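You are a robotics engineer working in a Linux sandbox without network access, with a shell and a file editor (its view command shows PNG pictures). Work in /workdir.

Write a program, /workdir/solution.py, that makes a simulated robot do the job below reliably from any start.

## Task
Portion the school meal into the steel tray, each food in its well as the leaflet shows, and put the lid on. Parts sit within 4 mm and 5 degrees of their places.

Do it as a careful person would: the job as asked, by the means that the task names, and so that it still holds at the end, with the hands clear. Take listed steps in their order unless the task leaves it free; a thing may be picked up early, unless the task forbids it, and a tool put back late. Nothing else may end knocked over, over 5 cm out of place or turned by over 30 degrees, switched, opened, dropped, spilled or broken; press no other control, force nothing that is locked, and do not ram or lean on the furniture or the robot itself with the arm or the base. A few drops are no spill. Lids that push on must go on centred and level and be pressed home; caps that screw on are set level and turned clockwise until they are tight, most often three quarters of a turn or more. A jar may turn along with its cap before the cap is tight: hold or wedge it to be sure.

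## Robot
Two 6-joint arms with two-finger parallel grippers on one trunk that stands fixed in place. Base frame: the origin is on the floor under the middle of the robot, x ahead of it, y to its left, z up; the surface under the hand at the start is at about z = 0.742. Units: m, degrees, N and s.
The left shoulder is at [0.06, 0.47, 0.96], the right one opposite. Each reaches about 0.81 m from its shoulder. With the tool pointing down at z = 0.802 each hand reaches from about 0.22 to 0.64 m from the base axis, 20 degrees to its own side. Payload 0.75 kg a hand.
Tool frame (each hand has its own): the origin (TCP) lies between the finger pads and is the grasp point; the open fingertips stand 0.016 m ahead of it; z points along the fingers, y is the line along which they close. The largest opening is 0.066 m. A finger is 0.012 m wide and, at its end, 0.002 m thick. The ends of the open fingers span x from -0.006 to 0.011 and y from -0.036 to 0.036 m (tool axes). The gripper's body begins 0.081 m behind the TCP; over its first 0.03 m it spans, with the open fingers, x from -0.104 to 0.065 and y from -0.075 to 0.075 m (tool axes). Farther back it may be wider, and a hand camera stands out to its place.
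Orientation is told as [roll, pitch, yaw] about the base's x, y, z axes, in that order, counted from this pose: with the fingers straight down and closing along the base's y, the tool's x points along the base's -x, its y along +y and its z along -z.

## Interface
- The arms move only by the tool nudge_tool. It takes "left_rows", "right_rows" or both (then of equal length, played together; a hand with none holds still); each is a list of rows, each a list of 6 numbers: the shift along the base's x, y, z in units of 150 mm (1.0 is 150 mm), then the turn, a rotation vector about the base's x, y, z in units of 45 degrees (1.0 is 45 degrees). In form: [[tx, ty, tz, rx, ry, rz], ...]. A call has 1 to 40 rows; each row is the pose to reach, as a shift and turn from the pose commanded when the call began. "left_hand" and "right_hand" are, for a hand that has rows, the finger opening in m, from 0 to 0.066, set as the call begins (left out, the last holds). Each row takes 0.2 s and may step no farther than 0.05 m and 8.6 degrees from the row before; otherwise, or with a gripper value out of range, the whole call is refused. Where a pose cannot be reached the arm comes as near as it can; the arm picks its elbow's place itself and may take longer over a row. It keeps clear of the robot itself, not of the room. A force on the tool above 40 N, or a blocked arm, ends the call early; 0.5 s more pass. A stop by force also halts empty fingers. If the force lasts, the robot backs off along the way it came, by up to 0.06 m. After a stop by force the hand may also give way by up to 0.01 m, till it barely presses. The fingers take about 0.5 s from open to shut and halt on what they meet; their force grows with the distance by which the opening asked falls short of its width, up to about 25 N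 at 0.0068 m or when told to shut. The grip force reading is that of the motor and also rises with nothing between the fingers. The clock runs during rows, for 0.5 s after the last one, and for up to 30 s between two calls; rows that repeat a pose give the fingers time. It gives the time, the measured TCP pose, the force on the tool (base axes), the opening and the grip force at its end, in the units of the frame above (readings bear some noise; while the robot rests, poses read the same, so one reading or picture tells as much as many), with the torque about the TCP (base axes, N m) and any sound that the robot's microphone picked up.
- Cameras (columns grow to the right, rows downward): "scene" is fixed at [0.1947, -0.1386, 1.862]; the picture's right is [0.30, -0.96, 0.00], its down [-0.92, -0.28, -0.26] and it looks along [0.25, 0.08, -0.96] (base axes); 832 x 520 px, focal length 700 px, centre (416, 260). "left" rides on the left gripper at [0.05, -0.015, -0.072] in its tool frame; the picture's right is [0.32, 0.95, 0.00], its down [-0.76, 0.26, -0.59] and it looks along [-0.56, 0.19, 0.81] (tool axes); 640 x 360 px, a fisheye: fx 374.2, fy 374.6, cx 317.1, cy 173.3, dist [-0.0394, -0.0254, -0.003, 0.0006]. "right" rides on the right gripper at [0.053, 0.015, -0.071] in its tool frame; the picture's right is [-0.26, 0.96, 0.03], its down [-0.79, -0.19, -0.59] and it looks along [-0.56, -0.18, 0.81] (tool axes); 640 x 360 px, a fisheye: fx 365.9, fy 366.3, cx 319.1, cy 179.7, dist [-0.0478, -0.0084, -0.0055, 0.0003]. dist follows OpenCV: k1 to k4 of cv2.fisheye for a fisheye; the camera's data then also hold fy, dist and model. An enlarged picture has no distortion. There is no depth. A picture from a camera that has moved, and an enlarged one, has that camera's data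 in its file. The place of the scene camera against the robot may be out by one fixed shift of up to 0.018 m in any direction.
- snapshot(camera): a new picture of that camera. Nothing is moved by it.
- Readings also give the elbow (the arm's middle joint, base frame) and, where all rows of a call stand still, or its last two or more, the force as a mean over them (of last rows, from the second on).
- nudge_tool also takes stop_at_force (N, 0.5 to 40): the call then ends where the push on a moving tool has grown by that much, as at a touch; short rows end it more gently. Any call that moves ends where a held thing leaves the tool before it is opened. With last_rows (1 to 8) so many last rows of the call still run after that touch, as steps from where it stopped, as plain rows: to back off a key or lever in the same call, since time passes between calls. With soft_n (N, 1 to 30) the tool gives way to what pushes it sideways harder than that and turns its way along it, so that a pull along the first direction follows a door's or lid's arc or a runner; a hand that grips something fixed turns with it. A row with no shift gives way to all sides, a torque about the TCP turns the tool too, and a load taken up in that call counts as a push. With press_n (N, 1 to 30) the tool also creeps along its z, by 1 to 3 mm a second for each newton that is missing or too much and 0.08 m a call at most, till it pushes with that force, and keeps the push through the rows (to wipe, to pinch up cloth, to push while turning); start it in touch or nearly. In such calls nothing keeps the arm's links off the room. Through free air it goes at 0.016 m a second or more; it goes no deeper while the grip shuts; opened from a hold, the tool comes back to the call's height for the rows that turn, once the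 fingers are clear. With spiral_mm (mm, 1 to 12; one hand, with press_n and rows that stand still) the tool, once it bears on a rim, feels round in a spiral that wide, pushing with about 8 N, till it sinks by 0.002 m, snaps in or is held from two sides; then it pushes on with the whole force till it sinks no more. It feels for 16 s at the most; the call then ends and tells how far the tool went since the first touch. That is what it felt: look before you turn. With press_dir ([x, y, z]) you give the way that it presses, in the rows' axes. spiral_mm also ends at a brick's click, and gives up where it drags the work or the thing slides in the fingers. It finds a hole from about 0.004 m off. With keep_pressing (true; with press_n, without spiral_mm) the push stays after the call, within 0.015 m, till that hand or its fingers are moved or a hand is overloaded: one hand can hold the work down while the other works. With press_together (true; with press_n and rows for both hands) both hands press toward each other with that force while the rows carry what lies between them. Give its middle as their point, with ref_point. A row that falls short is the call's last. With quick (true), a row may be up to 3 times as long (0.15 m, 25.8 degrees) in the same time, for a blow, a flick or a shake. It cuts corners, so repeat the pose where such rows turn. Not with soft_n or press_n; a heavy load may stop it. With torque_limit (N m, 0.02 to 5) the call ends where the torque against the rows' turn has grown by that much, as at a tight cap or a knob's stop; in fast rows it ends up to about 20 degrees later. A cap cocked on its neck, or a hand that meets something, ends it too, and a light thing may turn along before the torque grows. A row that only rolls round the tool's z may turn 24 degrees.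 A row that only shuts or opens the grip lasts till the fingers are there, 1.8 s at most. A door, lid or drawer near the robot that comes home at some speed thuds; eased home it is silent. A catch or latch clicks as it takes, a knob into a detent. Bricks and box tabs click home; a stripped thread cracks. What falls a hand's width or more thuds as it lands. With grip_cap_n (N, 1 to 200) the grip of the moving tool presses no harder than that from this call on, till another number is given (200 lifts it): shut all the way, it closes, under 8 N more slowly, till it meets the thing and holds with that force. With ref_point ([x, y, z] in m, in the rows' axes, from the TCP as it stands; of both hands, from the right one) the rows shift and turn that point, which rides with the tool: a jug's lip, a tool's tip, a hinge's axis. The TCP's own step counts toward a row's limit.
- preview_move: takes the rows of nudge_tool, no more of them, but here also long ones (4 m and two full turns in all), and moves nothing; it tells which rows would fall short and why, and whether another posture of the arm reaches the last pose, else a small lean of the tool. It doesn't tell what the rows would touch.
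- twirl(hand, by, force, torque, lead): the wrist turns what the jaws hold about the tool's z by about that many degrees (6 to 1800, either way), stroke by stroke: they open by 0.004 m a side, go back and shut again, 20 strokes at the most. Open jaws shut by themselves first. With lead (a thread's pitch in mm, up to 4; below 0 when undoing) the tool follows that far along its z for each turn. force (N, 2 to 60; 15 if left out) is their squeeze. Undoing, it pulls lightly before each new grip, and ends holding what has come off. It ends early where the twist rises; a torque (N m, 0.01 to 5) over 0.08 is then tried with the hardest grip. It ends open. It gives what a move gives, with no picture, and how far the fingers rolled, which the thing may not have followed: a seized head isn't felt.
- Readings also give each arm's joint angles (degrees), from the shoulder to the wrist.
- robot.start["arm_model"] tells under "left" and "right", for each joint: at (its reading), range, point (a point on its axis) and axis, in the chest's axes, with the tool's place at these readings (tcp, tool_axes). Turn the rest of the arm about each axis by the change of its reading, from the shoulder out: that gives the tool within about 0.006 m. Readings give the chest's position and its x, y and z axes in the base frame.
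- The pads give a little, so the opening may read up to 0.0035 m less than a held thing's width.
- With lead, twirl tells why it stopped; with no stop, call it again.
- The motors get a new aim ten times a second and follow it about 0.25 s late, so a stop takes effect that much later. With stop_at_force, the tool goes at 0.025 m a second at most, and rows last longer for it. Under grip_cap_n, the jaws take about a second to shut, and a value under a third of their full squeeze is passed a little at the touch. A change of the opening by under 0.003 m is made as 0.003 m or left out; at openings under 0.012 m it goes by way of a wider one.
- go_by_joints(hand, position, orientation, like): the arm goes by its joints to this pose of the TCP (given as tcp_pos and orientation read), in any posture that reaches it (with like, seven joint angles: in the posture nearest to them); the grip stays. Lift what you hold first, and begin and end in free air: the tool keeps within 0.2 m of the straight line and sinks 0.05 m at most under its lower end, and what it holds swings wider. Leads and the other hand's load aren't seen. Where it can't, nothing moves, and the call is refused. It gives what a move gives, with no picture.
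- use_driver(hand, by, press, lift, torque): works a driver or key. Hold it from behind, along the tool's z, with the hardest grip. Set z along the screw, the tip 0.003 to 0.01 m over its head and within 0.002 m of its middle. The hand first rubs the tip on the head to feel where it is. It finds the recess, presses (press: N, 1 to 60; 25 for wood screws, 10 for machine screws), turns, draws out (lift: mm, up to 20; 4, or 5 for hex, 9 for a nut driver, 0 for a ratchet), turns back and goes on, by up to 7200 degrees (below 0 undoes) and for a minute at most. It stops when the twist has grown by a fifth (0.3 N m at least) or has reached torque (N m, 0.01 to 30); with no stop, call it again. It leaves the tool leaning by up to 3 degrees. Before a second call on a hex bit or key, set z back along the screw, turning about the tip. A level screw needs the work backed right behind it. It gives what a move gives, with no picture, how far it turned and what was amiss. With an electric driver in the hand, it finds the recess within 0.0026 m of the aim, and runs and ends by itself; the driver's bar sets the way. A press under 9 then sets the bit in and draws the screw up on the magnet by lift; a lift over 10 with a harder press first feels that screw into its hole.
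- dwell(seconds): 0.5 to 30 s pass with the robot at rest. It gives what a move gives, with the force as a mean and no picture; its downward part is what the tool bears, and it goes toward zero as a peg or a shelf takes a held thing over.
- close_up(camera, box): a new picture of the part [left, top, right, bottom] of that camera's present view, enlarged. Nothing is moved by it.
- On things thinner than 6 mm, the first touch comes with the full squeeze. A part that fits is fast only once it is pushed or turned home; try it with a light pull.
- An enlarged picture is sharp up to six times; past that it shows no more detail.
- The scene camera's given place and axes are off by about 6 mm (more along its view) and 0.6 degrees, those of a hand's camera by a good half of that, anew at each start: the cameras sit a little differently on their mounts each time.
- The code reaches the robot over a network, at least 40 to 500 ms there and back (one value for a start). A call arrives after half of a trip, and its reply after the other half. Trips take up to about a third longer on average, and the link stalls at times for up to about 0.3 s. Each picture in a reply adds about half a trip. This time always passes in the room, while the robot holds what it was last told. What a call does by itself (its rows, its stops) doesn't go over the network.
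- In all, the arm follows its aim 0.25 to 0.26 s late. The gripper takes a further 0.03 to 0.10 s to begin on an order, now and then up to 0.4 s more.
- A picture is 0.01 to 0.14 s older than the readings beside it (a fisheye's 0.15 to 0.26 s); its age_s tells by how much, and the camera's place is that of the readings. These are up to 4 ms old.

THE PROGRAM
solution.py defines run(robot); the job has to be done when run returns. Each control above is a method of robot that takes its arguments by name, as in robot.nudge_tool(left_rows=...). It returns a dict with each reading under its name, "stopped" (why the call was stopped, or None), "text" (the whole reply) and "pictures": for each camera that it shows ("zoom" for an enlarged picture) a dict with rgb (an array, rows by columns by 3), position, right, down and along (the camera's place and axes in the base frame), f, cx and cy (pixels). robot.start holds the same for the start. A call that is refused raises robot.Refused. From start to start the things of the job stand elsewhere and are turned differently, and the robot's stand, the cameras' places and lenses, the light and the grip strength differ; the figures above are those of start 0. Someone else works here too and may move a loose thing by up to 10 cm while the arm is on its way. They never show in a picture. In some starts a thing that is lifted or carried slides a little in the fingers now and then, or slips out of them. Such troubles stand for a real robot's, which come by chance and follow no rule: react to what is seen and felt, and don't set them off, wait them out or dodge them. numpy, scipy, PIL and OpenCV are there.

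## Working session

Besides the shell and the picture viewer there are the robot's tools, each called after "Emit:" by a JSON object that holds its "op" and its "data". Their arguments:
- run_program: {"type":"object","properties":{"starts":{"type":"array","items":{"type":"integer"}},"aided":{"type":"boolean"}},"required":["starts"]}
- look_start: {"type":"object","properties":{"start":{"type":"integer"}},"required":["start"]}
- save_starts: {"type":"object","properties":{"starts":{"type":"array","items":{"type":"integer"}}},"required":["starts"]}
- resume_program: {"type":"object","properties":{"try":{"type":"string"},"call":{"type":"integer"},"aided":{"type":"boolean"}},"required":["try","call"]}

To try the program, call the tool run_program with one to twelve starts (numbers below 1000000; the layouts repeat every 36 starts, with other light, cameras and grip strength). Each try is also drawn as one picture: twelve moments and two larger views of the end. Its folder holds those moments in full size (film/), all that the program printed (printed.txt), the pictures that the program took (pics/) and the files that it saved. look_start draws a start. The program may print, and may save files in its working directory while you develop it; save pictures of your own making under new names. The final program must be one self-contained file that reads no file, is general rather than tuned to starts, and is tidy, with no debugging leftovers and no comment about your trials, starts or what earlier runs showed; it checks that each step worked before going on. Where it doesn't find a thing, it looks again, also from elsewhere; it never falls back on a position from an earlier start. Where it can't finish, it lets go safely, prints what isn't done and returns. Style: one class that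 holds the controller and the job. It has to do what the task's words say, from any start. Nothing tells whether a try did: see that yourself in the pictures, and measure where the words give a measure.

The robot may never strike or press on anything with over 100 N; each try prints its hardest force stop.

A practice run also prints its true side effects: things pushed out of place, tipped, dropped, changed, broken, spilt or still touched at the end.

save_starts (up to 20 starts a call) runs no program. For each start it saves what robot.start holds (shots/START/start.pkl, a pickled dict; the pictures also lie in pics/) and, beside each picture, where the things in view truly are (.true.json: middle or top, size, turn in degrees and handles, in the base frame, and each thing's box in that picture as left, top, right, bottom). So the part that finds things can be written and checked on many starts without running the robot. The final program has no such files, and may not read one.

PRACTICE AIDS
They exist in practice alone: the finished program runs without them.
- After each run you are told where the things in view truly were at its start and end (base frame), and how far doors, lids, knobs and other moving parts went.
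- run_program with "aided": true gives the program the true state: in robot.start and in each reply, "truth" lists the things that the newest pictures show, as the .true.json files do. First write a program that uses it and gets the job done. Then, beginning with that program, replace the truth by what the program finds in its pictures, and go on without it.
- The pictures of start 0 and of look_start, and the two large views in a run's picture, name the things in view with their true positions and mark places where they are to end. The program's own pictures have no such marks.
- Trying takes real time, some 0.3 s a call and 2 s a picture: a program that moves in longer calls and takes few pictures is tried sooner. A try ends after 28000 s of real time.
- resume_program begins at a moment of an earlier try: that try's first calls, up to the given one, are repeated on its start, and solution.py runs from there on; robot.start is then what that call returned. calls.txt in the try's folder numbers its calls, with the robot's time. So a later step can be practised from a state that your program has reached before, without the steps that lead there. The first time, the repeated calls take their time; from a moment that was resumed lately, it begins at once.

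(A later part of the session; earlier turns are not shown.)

```bash
cd /workdir && ls && wc -l src/*.py && cat src/c_plan.py
```

```text
__pycache__
b.sh
dev
f.sh
mosaic.py
pics
q.sh
runs
s.sh
shots
solution.py
src
start0
tile.py
v
   175 src/a_head.py
   396 src/b_things.py
   216 src/c_plan.py
   384 src/d_class.py
   351 src/e_job.py
   142 src/f_slide.py
   222 src/g_lid.py
   144 src/h_run.py
  2030 total


# ---------------------------------------------------------------------------------- planning

# The leaflet's steps in their order: each food with the place of its foot in the tray.
MENU = [('rice', 51.8, -42.4, 0), ('rice', 4.9, -42.4, 0), ('rice', 98.6, -42.4, 0),
        ('corn', -85.4, 49.6, 0), ('drumstick', 88.8, 48.8, 0),
        ('melon', -80.4, -41.3, 0), ('tempeh', 1.1, 49.6, 0), ('tempeh', 1.1, 49.6, 16)]
# The holds on each food: where the pads bear (x and z), the hand's yaw, the width, and a cost.
HOLDS = {'rice': [(0, 20, 0, 45.5, 0)], 'corn': [(0, 21, 0, 47, 0)],
         'tempeh': [(0, 9.5, 0, 38.5, 0), (0, 12, 0, 38.5, 14)],
         'drumstick': [(x, z, yaw, 45, cost)
                       for x, z, cost in ((-14, 15.5, 0), (-14, 16.5, 8), (-9, 18, 24))
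                       for yaw in (0, 180)],
         'melon': [(-1.5, 14.5, yaw, 42.5, 0) for yaw in (0, 180)]
         + [(-1.5, 14.5, yaw, 58.5, 12) for yaw in (90, 270)]}
GENTLE, EMPTY = 5, 0.02  # the grip on food in newtons; the opening under which none is held
MAP_CORNER, MAP_CELLS = np.array([-0.2, -1.2]), (1300, 2100)  # the map has cells of 1 mm
MARGINS = (-5, -2, 0, 1, 2, 4, 7)
CROWDING = np.array([np.inf, 140, 45, 25, 15, 8, 3, 0])  # cost by the number of margins kept
AWKWARD = 60  # the cost of a move above which it pays to shift other things first
# The shifts and turns by which a vessel may slide; the small ones lie closer together.
SLIDES = 0.07 * np.sinh(np.linspace(-1.9, 1.9, 31))
TRAY_TURNS = 33 * np.sinh(np.linspace(-2, 2, 27))
PAN_TURNS = np.arange(-24, 25, 8)
TRUNK = np.transpose(grid((-0.2, 0.188), (-0.6, 0.6), [0.87]))
# The lid is taken from the side, one finger over and one under it.
SIDEWAYS = turn('y', 90) @ turn('z', 90)
BITE, DROOP, SKIRT, OVERSHOOT = 0.046, 4.0, 0.006, 0.005
# Styles of taking and leaving the lid: the hand's pitch when open and when shut, and for leaving
# also the fingertip's height over the rim in millimetres.
TAKING = np.array([[18, 8], [30, 14], [42, 20]])
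LEAVING = np.array([[20, 13, 11], [28, 15, 12], [30, 19, 21]])


def cheapest(ways):
    return min(ways, key=lambda way: way.cost, default=SimpleNamespace(cost=np.inf))


def hand_points(opening):
    """Points on the fingers, and a little outside the gripper's rail, housing, camera and wrist."""
    depths = np.r_[0:0.051:0.005, 0.06, 0.075]
    blocks = [((-0.033, 0.033), np.linspace(-0.08, 0.08, 5), (-0.093, -0.135)),
              ((-0.13, -0.1, -0.065), (-0.04, 0.04), (-0.1, -0.17)),
              ((0.05, 0.08), (-0.04, 0.04), (-0.07, -0.12)),
              ((-0.04, 0.04), (-0.04, 0.04), (-0.2, -0.25))]
    return np.vstack([finger_points(opening, side, depths) for side in (-1, 1)]
                     + [np.transpose(grid(*block)) for block in blocks])


def food_grips(food):
    """Hand poses on a food, in rows that are alike by its symmetry; each row's width and cost."""
    leans = np.arange(-108, 109, 6) if fallen(food) else np.arange(-48, 49, 6)
    hold, lean, cant = grid(range(len(HOLDS[food.kind])), leans, (-6, 0, 6))
    x, z, yaw, width, cost = np.array(HOLDS[food.kind])[hold].T
    size = food.scale / 1000
    grips = (level(x * size, 0, z * size, yaw) @ TOOL_DOWN @ turn('x', cant) @ turn('y', lean)
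             @ shift(z=0.0055))
    return (turn('z', np.arange(0, 360, PERIOD[food.kind])) @ grips[:, None], size * width[:, None],
            cost + np.minimum((lean / 10) ** 2 + (lean / 24) ** 4, 45) + 3 * np.abs(cant))


def vessel_grips(vessel):
    """Hand poses that pinch the tray's rim or dividers, or the pan's wall, and their costs."""
    if vessel.kind == 'tray':
        spots = np.array([(x, DIVIDER, 0) for x in (0, 0.02, 0.075, 0.1)]
                         + [(x, 0.045, 90) for x in (-0.137, -0.0447, 0.0447, 0.137)]
                         + [(x, -0.044, 90) for x in (-0.137, 0.137)]
                         + [(0, 0.098, 0), (0, -0.098, 0)])
        height, cant = RIM - 0.016, 0
    else:
        along = np.linspace(-0.1, 0.1, 7)
        spots = np.array([spot for a in along for s in (-1, 1)
                          for spot in ((a * 1.15, s * 0.134, 90 + 90 * s), (s * 0.149, a, 90 * s))])
        height, cant = 0.01, 20
    spot, flip, lean = grid(range(len(spots)), (0, 180), np.arange(-40, 41, 10))
    x, y, yaw = spots[spot].T
    return (level(x * vessel.scale, y * vessel.scale, height * vessel.scale, yaw) @ turn('x', cant)
            @ TOOL_DOWN @ turn('y', lean) @ turn('z', flip)), (lean / 10) ** 2


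def lid_grips(lid):
    """Ways to take the lid, each with a frame on its edge whose x points inward."""
    side, along, heading, roll = grid((0, 90, 180, 270), np.linspace(-0.1, 0.1, 11),
                                      np.arange(-45, 46, 15), (0, 180))
    depth, length = half_size(lid)[np.array([side // 90 % 2, 1 - side // 90 % 2])]
    lever = along * np.cos(np.radians(heading)) + depth * np.sin(np.radians(heading))
    return [SimpleNamespace(edge=turn('z', side[i]) @ shift(-depth[i], along[i]),
                            across=2 * depth[i], heading=heading[i], roll=roll[i],
                            cost=(heading[i] / 8) ** 2 + (lever[i] / 0.012) ** 2)
            for i in np.flatnonzero((np.abs(lever) < 0.07) & (np.abs(along) < length - 0.045))]


def at_edge(grip, x, z, pitch, opening=WIDE):
    """The hand's pose in the frame of the lid's edge, with its lower fingertip at x and z."""
    return (turn('z', grip.heading) @ shift(x, 0, z) @ turn('y', pitch) @ shift(z=opening / 2)
            @ SIDEWAYS @ turn('z', grip.roll))


def taking_lid(grip, style):
    """Hand poses in the lid's frame: before its edge, halfway in, under it, and bearing it."""
    slope, _ = np.radians(style)
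    inward = np.r_[np.linspace(-0.03, BITE * np.cos(slope), 3), BITE]
    up = np.r_[np.linspace(-0.01, -0.004 - BITE * np.sin(slope), 3), 0.0028 * style[1] - 0.014]
    return grip.edge @ at_edge(grip, inward, up, style[[0, 0, 0, 1]])


def holding_lid(grip):
    """The pose of the shut hand in the lid's frame."""
    return grip.edge @ at_edge(grip, BITE, 0.004, -DROOP, 0.009)


def hinged(grip, style):
    """The lid's pose relative to its seat, when it leans on the rim opposite the grip."""
    hinge = grip.edge @ shift(grip.across - 0.005, 0, SKIRT)
    return shift(z=-0.004) @ hinge @ turn('y', style[1] + DROOP) @ inv(hinge)


def leaving_lid(grip, style):
    """Hand poses in the seat's frame: holding the lid hinged up, lowered, at its edge, and clear.

    The hand pitches down only at the end, since the lid would slide inward on a steep finger."""
    finger = at_edge(grip, 0.02, SKIRT + style[2] / 1000, np.maximum(style[0], [0, 0, 36]))
    return np.array([hinged(grip, style) @ holding_lid(grip),
                     *grip.edge @ shift(np.array([0, -0.024, -0.055])) @ finger])


def underside(thing, part=1.0):
    """Points all over a thing's foot."""
    x, y = grid(*[np.linspace(-part, part, int(h / 0.012) + 2) * h for h in half_size(thing)[:2]])
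    return carry(thing.pose, np.c_[x, y, 0 * x])


def rim_of(vessel):
    """Points round a vessel, in its own frame."""
    foot = carry(inv(vessel.pose), underside(vessel))
    sides = np.sum(np.abs(foot[:, :2]) > 0.99 * half_size(vessel)[:2], 1, keepdims=True)
    return (foot * np.where(sides == 2, 0.96, 1))[sides[:, 0] > 0]


def stretch(hand, wrists, spare=0.0):
    """The cost of having the wrist at these points; infinite where it can't rise from there."""
    span = spare + np.maximum(*[norm(wrists + [0, 0, up] - SHOULDER[hand], axis=-1)
                                for up in (0, 0.06)])
    roomy = norm((wrists - SHOULDER[hand])[..., :2], axis=-1) > 0.15 + spare
    return np.where(roomy & (span < 0.6), 600 * np.maximum(span - 0.589, 0), np.inf)


def wrist_of(poses):
    return (poses @ inv(TIP) @ shift(z=-WRIST))[..., :3, 3]


def cells(points):
    index = np.clip((points[..., :2] - MAP_CORNER) * 1000 + 0.5, 0, np.subtract(MAP_CELLS, 1))
    return tuple(np.moveaxis(index.astype(np.int32), -1, 0))


def paint(chart, points, value):
    cv2.fillConvexPoly(chart, cv2.convexHull(np.c_[cells(points)[::-1]]), value)


def grown(chart, cell_count):
    """A map with its high parts widened, or narrowed for a count below zero."""
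    brush = cv2.getStructuringElement(cv2.MORPH_ELLIPSE, (2 * abs(cell_count) + 1,) * 2)
    return (cv2.dilate if cell_count > 0 else cv2.erode)(chart, brush)


def relief(table, things):
    """A map of heights in millimetres, with these things standing on a table of that height."""
    chart = np.full(MAP_CELLS, table, np.int16)
    for thing in things:
        layers = [body(thing)]
        for depth in np.linspace(0, 1, 10) if thing.kind in ('tray', 'pan') else ():
            if thing.kind == 'tray':
                inset, z = 1000 * WELL_TAPER * depth, 1000 * (RIM + (WELL_FLOOR - RIM) * depth)
                hollows = [ring(a - inset, b - inset, r - inset, z, x, y)
                           for a, b, r, x, y in WELLS]
            else:
                inset, z = 6 + 14 * depth, 1000 * (PAN_RIM + (PAN_FLOOR - PAN_RIM) * depth)
                hollows = [ring(160 - inset, 145 - inset, 29 - inset, z)]
            layers += [carry(thing.pose, hollow * thing.scale) for hollow in hollows]
        for points in layers:
            paint(chart, points, int(1000 * points[:, 2].max()))
    return chart


def crowding(charts, poses, openings):
    """The cost of each hand pose by how close it comes to things, given a map for each margin."""
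    shut, spread = hand_points(0), hand_points(1) - hand_points(0)
    costs = np.zeros(len(poses))
    for part in np.array_split(np.arange(len(poses)), len(poses) // 2000 + 1):
        points = carry(poses[part], shut + spread * openings[part, None, None])
        where, heights = cells(points), 1000 * points[..., 2]
        costs[part] = CROWDING[sum(np.all(heights > chart[where], -1) for chart in charts)]
    return costs


def map_table(views, height, things):
    """Maps of the table top and of the ground's height, on which unknown things count as tall."""
    half = np.array(MAP_CELLS) / 2000
    plan = plan_view([without(view, things) for view in views], (*MAP_CORNER + half, height), half,
                     0.005)
    known = np.zeros(MAP_CELLS, np.uint8)
    for thing in things:
        paint(known, body(thing), 1)
    green = cv2.resize(evidence(plan, 'table'), MAP_CELLS[::-1])
    area = (green > 0.6).astype(np.uint8) | grown(known, 25)
    parts, _ = ndimage.label(grown(grown(area, -15), 15))
    top = np.zeros(MAP_CELLS, np.uint8)
    bare = (parts == parts[cells(things[0].pose[:3, 3])]) & (green > 0.6)
    cv2.fillConvexPoly(top, cv2.convexHull(cv2.findNonZero(bare.astype(np.uint8))), 1)
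    behind = np.maximum.accumulate(top) & (np.arange(MAP_CELLS[1]) > cells(SHOULDER['right'])[1])
    clutter = grown(grown((top | behind) & (green < 0.35) & (grown(known, 15) == 0), -25), 33)
    ground = int(1000 * height) + 300 * clutter.astype(np.int16)
    paint(ground, TRUNK, int(1000 * TRUNK[0, 2]))
    return top, ground
```

```bash
cd /workdir && cat src/e_job.py
```

```text
    # ------------------------------------------------------------------------- keeping track

    def chart(self, *left_out):
        """Maps all things but these."""
        things = [self.pan, self.tray] + sorted(self.foods + [self.lid], key=lambda t: t.pose[2, 3])
        chart = relief(self.ground.min(), [thing for thing in things if thing not in left_out])
        self.charts = [grown(np.maximum(chart, self.ground), margin) for margin in MARGINS]
        self.skyline = np.maximum(grown(chart, 18), grown(self.ground, -8))

    def find_vessels(self, views, table=None):
        """Finds lid, tray and pan anywhere on a table of that height, if known, and maps it."""
        (x, y, z), half = WORK_AREA
        middle, unsure = np.array([x, y, table or z]), 0 if table else 0.01
        lid = locate('lid', [1], views, middle + [0, 0, LID_FOOT], half, (unsure + 0.002, 0.03))
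        pan = locate('pan', [0.95, 1.04], views, middle, half, (unsure, 0.04))
        tray = lid and locate('tray', [lid.scale], views, middle, half, (unsure, 0.02), [lid])
        if not (tray and pan):
            raise RuntimeError('tray, lid and pan were not all found')
        self.lid, self.pan, self.tray = lid, pan, tray
        self.table_top, self.ground = map_table(views, tray.pose[2, 3], [tray, pan, lid])
        self.chart()
        self.say('vessels', *[x for t in (tray, pan, lid) for x in (t.pose[2, 3], t.scale)]) #DEV

    def relocate(self, vessel, pose):
        """Notes a vessel's new pose; the food in it has gone along."""
        spin = yaw_of(inv(vessel.pose) @ pose)
        pose = pose @ turn('z', wrap(spin, PERIOD[vessel.kind]) - spin)
        for food in self.foods:
            if vessel is not self.lid and lies_in(food, vessel):
                food.pose = pose @ inv(vessel.pose) @ food.pose
        vessel.pose = pose
        self.chart()

    def ease(self):
        """A factor by which tests ease with each mishap, lest a poor view should halt the job."""
        return 1 + len(self.mishaps) / 4

    def confirm(self, vessel, views=None, hidden_by=(), slack=0.0):
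        """Makes sure that a vessel has not been moved; gives its pose as the pictures show it."""
        views = views or [self.look('scene', middle_of(vessel), 0.21)]
        seen = fit(vessel, views, (0.004, 0.004, 0.002, 0, 0, 1.5, 0), 0.008,
                   [*hidden_by, self.lid] if vessel is self.tray else hidden_by)
        self.note(vessel, seen, views) #DEV
        moved = norm((body(seen) - body(vessel))[:, :2], axis=1).mean()
        allowed = (slack + {'tray': 0.005, 'lid': 0.006, 'pan': 0.014}[vessel.kind]) * self.ease()
        if seen.seen > 0.15 and (seen.match < 0.3 + 0.2 / self.ease() or moved > allowed):
            raise RuntimeError(f'the {vessel.kind} is no longer where it was')
        return seen.pose

    def refind(self, hand, vessel):
        """Measures a vessel afresh, near its last place or else anywhere; gives the pictures."""
        cover = [self.lid] if vessel is self.tray else []
        unsure = (0.003 if vessel is self.lid else 0, 0)
        for _ in range(3):
            views = self.inspect(hand, middle_of(vessel), 0.23)
            foot = vessel.pose[:3, 3]
            enough = 0.33 if vessel is self.lid and lies_in(vessel, self.tray) else 0.52
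            kind, scales = vessel.kind, [vessel.scale]
            found = (locate(kind, scales, views, foot, (0.3, 0.3), unsure, cover, enough)
                     or locate(kind, scales, views + self.scene_pictures(),
                               (*WORK_AREA[0][:2], foot[2]), WORK_AREA[1], unsure, cover))
            if found:
                self.note(vessel, found, None) #DEV
                self.relocate(vessel, found.pose)
                if norm(found.pose[:3, 3] - foot) < 0.04:
                    return views
        raise RuntimeError(f'the {vessel.kind} was not found')

    def measure(self, food, views, reach=0.006, spread=(0.003, 0.003, 0.0007, 0, 0, 4, 0)):
        """A food as these pictures show it, near its last known pose."""
        def in_front(other, eye):
            nearer = norm(middle_of(other) - eye) < norm(middle_of(food) - eye)
            return nearer and distance(other, food) > 0.03
        views = [without(view, [f for f in self.foods if in_front(f, view.pose[:3, 3])])
                 for view in views]
        turns = PERIOD[food.kind] > 15 or fallen(food)
        seen = fit(food, views, np.multiply(spread, [1, 1, 1, 1, 1, turns, 1]), reach)
        self.note(food, seen, views) #DEV
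        return seen

    def check_served(self, hand, foods):
        """Measures the tray and these foods in it, and forgets those that aren't there.

        What doesn't lie as expected is looked at from a second side as well."""
        doubtful, posture = [(food, []) for food in foods if not self.covered(food)], None
        while doubtful:
            first = posture is None
            view = self.overlook(hand, middle_of(self.tray), 0.2, 0.33, posture)
            posture, tray = view.joints, self.confirm(self.tray, [view], slack=0.003)
            if first:
                self.relocate(self.tray, shift(z=self.tray.pose[2, 3] - tray[2, 3]) @ tray)
            pending, doubtful = doubtful, []
            for food, views in pending:
                views.append(self.look(hand, middle_of(food), 0.08))
                views[-1].pose = self.tray.pose @ inv(tray) @ views[-1].pose
                seen = self.measure(food, views, spread=(0.003, 0.003, 0, 0, 0, 4, 0))
                there = (seen.match > (FAINT if food.kind == 'rice' else RECOGNISED)
                         and seen.seen > 0.5 and off_colour(seen, views) < 42)
                if first and not (there and misfit(seen, food.pose) < 0.55):
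                    doubtful.append((food, views))
                elif there:
                    food.pose = seen.pose
                else:
                    self.foods.remove(food)

    def covered(self, food):
        return any(distance(other, food) < 0.05 and body(other)[:, 2].min() > middle_of(food)[2]
                   for other in self.foods)

    def missing(self):
        kinds = Counter(kind for kind, *_ in MENU) - Counter(food.kind for food in self.foods)
        return list(kinds.elements())

    def find_in_pan(self):
        """Finds the pan and its food afresh. If someone has moved the pan, its home moves along."""
        self.foods = [food for food in self.foods if not lies_in(food, self.pan)]
        before, views = self.pan.pose, self.refind('left', self.pan)
        if norm((self.pan.pose - before)[:3, 3]) > 0.03:
            self.pan_home = self.pan.pose @ inv(before) @ self.pan_home
        found = find_foods(self.missing(), self.tray.scale, views,
                           self.pan.pose[:3, 3] + [0, 0, PAN_FLOOR], (0.19, 0.19))
        usual = np.median([food.match for food in found] + [0.9, 0.9])
        upright = RECOGNISED + (min(0.78 * usual, 0.7) - RECOGNISED) / self.ease()
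        self.foods += [food for food in found if lies_in(food, self.pan) and food.match > upright]
        self.say('found', *['%s %.2f' % (f.kind[:4], f.match) for f in found]) #DEV
        self.find_strays()

    def find_strays(self):
        self.chart()
        for kind in self.missing():
            self.foods.append(self.find_stray(kind))
            self.chart()

    def find_stray(self, kind):
        """Looks all over the table for a food that has fallen or been moved, however it lies."""
        table = self.tray.pose[2, 3]
        views = [without(view, self.foods + [self.lid]) for view in self.scene_pictures()]
        spots = patches(kind, views, (*WORK_AREA[0][:2], table + 0.035), WORK_AREA[1])
        spots = spots[(self.table_top & (self.ground == self.ground.min()))[cells(spots)] > 0]
        heights = np.arange(-0.02, 0.03, 0.008)
        for spot in spots[:7]:
            hand = min(HANDS, key=lambda hand: norm(spot - SHOULDER[hand]))
            views = [without(view, self.foods) for view in self.inspect(hand, spot, 0.09, 0.13)]
            for point in patches(kind, views, spot, (0.04, 0.04), heights)[:2]:
                food = tumbled(kind, self.tray.scale, views, point, table)
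                self.note(food, food, views) #DEV
                self.say('stray', spot, 'tilt', np.degrees(np.arccos(min(food.pose[2, 2], 1))), off_colour(food, views)) #DEV
                if food.match > 0.66 and food.seen > 1.5 and off_colour(food, views) < 35:
                    return food
        raise RuntimeError(f'the {kind} was not found')

    def survey(self):
        """Finds the tray, the pan and all the food afresh."""
        served = [food for food in self.foods if lies_in(food, self.tray)]
        self.foods = list(served)
        self.refind('right', self.tray)
        self.find_in_pan()
        self.check_served('right', served)
        self.find_strays()

    # ----------------------------------------------------------------------- planning the food

    def place_of(self, course):
        _, x, y, z = MENU[course]
        foot = np.array([x, y, z]) / 1000 + [0, 0, WELL_FLOOR]
        return self.tray.pose @ shift(*foot * self.tray.scale)

    def effort(self, hand, poses, openings, flipped=False):
        """The cost of each hand pose, by the arm's posture and by nearness to things on the map."""
        joints = self.joints_for(hand, poses, flipped)
        wrists = wrist_of(inv(self.arm_errors(hand)[1]) @ poses)
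        cost = stretch(hand, wrists) + np.abs(joints[..., 5]) / 200
        able = np.isfinite(cost) & in_range(joints) & (np.abs(joints[..., 4]) > 10)
        openings = np.broadcast_to(openings, able.shape)
        cost[able] += crowding(self.charts, poses[able], openings[able])
        return np.where(able, cost + self.wariness(hand, joints), np.inf)

    def transfers(self, hand, food, start, ends):
        """The best way to take a food from a pose to each of several others."""
        grips, widths, cost = food_grips(food)
        openings = widths + 0.005
        taking = cost[:, None] + self.effort(hand, start @ grips, openings)
        rows = np.argsort(taking.min(1))[:70]
        putting = self.effort(hand, np.array(ends)[:, None, None] @ grips[rows], openings[rows])
        ways = []
        for end, costs in zip(ends, putting + taking[rows].min(1)[:, None]):
            row, last = np.unravel_index(costs.argmin(), costs.shape)
            grip = grips[rows[row], taking[rows[row]].argmin()]
            ways.append(SimpleNamespace(hand=hand, food=food, cost=costs.min(), grip=grip,
                                        width=widths[rows[row], 0],
                                        goal=end @ grips[rows[row], last] @ inv(grip)))
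        return ways

    def free_places(self, food):
        """Poses on the pan's floor where a food has room."""
        x, y, yaw = grid(*[np.arange(-0.14, 0.14, 0.007)] * 2, np.arange(0, PERIOD[food.kind], 15))
        poses = self.pan.pose @ level(x, y, PAN_FLOOR, yaw)
        points = carry(inv(food.pose), body(food)).astype(np.float32)
        loop = cv2.convexHull(points[:, :2].copy(), returnPoints=False).ravel()
        edge = carry(poses, 1.1 * points[loop])
        return poses[np.all(np.abs(self.charts[-2][cells(edge)] - 1000 * poses[0, 2, 3]) < 1.5, 1)]

    def plan_move(self, food, place):
        """The next transfer that brings a food to its place: directly, or to a spot in the pan
        from which the right hand can fetch it."""
        self.chart(food)
        ways = [self.transfers(hand, food, food.pose, [place])[0] for hand in HANDS]
        free = self.free_places(food)
        left, right = (norm(free[:, :2, 3] - SHOULDER[hand][:2], axis=1) for hand in HANDS)
        for hand, remote in zip(HANDS, (np.maximum(left - 0.03, right), np.abs(right - 0.56))):
            if cheapest(ways).cost > (12 if hand == 'left' else AWKWARD):
                handiest = np.argsort(remote)[:40 * PERIOD[food.kind] // 15]
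                stops = free[handiest[::max(PERIOD[food.kind] // 51, 1)]]
                for way, onward in zip(self.transfers(hand, food, food.pose, stops),
                                       self.transfers('right', food, place, stops)):
                    way.cost = (0.5 if hand == 'left' else 1) * way.cost + onward.cost + 12
                    ways.append(way)
        return cheapest(ways)

    def plan_room(self, wanted, place):
        """The transfer that best clears another food out of the way of one of those wanted."""
        foods, ways = self.foods, []
        for other in [food for food in foods if lies_in(food, self.pan)]:
            self.foods = [food for food in foods if food is not other]
            then = cheapest([self.plan_move(food, place) for food in wanted if food is not other])
            self.foods = foods
            if np.isfinite(then.cost):
                self.chart(other)
                ends = self.free_places(other)
                room = np.min([norm((ends - pose)[:, :3, 3], axis=1) for pose in
                               [then.goal, other.pose] + [food.pose for food in foods]], 0)
                roomiest = ends[np.argsort(-room)[:400:5]]
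                for way in self.transfers('left', other, other.pose, roomiest):
                    way.cost = 0.3 * way.cost + then.cost + 15
                    ways.append(way)
        return cheapest(ways)

    def plan_turning(self, food, place):
        """The transfer that lays a fallen food in the pan so that it can then be set upright."""
        self.chart(food)
        start, free = food.pose, self.free_places(food)
        lying = shift(*-middle_of(food)[:2], -body(food)[:, 2].min()) @ start
        remote = norm(free[:, :3, 3] - SHOULDER['left'], axis=1)
        spots = free[np.argsort(remote)[::len(free) // 5 + 1]]
        ends = (spots[:, None] @ turn('z', np.arange(0, 360, 60)) @ lying).reshape(-1, 4, 4)
        ways = [cheapest(pair)
                for pair in zip(*[self.transfers(hand, food, start, ends) for hand in HANDS])]
        for way in ways:
            food.pose = way.goal
            way.cost += self.plan_move(food, place).cost if np.isfinite(way.cost) else 0
        food.pose = start
        return cheapest(ways)

    # ------------------------------------------------------------------------ moving the food

    def gripped(self, hand, reach, spread):
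        """Sees how the held food lies in the hand; tells whether it is there."""
        held = self.held[hand]
        view = self.look(hand, carry(self.pose(hand), middle_of(held))[0], 0.07)
        expected = thing_at(held.kind, view.hand_pose @ held.pose, held.scale)
        seen = self.measure(expected, [view], reach, spread)
        if seen.match > RECOGNISED:
            held.pose = inv(view.hand_pose) @ seen.pose
        return seen.match > RECOGNISED

    def pick(self, way):
        hand, food = way.hand, way.food
        self.chart()
        self.park(OTHER[hand])
        self.travel(hand, food.pose @ way.grip, opening=WIDE)
        self.foods.remove(food)
        seen = self.measure(food, [self.look(hand, middle_of(food), 0.07)], 0.008)
        if seen.match < RECOGNISED:
            raise RuntimeError(f'the {food.kind} is no longer where it was')
        food.pose = seen.pose
        self.chart()
        grip = food.pose @ way.grip
        openings = np.minimum(way.width + np.array([0.014, 0.011, 0.008, 0.005]), WIDE)
        costs = crowding(self.charts, np.array([grip] * 4), openings)
        costs = np.minimum(costs, [400, 300, 200, 100])
        across = food.pose[:3, :2] @ way.grip[:2, 1]
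        opening = openings[np.argmin(costs + [0, 3, 9, 25])]
        above = shift(*-0.04 * across[2] * across[:2], self.pose(hand)[2, 3] - grip[2, 3] - 0.012)
        self.settle(hand, above @ grip, 0.0015, opening=opening)
        for lower in (0.0003, 0.001, 0.0015):  # too high a grip would slip off a round flank
            if self.gap(hand) < opening - 0.003:
                self.set_fingers(hand, opening)
            self.settle(hand, shift(z=-lower) @ grip)
            self.set_fingers(hand, 0, hold=7, grip_cap_n=GENTLE)
            self.say('shut', way.width, self.gap(hand), self.reading[hand + '_grip_force'], difference(grip, self.pose(hand))) #DEV
            if self.pose(hand)[2, 3] < grip[2, 3] + 0.0018:
                break
        if abs(self.gap(hand) - way.width) > 0.01:
            raise RuntimeError(f'the {food.kind} is not between the fingers')
        held = self.held[hand] = thing_at(food.kind, inv(self.pose(hand)) @ food.pose, food.scale)
        held.pose = shift(y=-middle_of(held)[1]) @ held.pose
        self.gripped(hand, 0.004, (0.001, 0.001, 0.0003, 0, 0, 2, 0))

    def carry_over(self, hand, goal):
        """Brings the held food over its goal, and makes sure of the vessel and of the hold."""
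        held = self.held[hand]
        self.travel(hand, goal @ inv(held.pose))
        vessel = self.tray if lies_in(thing_at(held.kind, goal), self.tray) else self.pan
        self.confirm(vessel, [self.look('scene', middle_of(vessel), 0.21), self.picture(hand)],
                     [thing_at(held.kind, self.pose(hand) @ held.pose, held.scale)])
        spread = np.array([1, 1, 1, 700, 700, 1200, 0]) / 3
        if self.gap(hand) < EMPTY or not any(self.gripped(hand, reach, reach * spread)
                                             for reach in (0.006, 0.02)):
            raise RuntimeError(f'the {held.kind} has slipped')

    def set_down(self, hand, goal):
        """Lowers the held food onto its goal and leaves it there."""
        held = self.held[hand]
        pose = shift(z=0.001) @ goal @ inv(held.pose)
        self.settle(hand, shift(z=self.pose(hand)[2, 3] - pose[2, 3] - 0.012) @ pose, 0.0015)
        self.settle(hand, shift(z=0.01) @ pose, 0.0012)
        self.settle(hand, pose, 0.0008)
        self.say('down', difference(pose, self.pose(hand))) #DEV
        self.held[hand] = None
        for wider in (0.0032, 0.0038):
            self.set_fingers(hand, self.gap(hand) + wider, hold=2)
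        self.foods.append(thing_at(held.kind, goal, held.scale))
        self.chart()
        self.glide(hand, shift(z=0.055) @ pose)
        self.set_fingers(hand, WIDE)

    def transfer(self, way):
        """Moves a food as planned and sees how it lies; on trouble, it goes back where it was."""
        self.say('==', way.food.kind, way.hand, way.cost, 'lean %.0f' % np.degrees(np.arccos(-way.grip[2, 2]))) #DEV
        hand = way.hand
        self.pick(way)
        try:
            self.carry_over(hand, way.goal)
            self.set_down(hand, way.goal)
        except RuntimeError:
            self.reading = self.robot.dwell(seconds=1)
            if self.held[hand] and abs(self.gap(hand) - way.width) < 0.01:
                self.travel(hand, way.food.pose @ inv(self.held[hand].pose))
                self.set_down(hand, way.food.pose)
            raise
        food = self.foods[-1]
        if lies_in(food, self.tray):
            self.check_served(hand, [f for f in self.foods if distance(f, food) < 0.06])
        else:
            seen = self.measure(food, [self.look(hand, middle_of(food), 0.08)])
            food.pose = seen.pose
            if seen.match < RECOGNISED:
                self.foods.remove(food)
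        if self.missing():
            raise RuntimeError(f'the {self.missing()[0]} does not lie as it was put')
```

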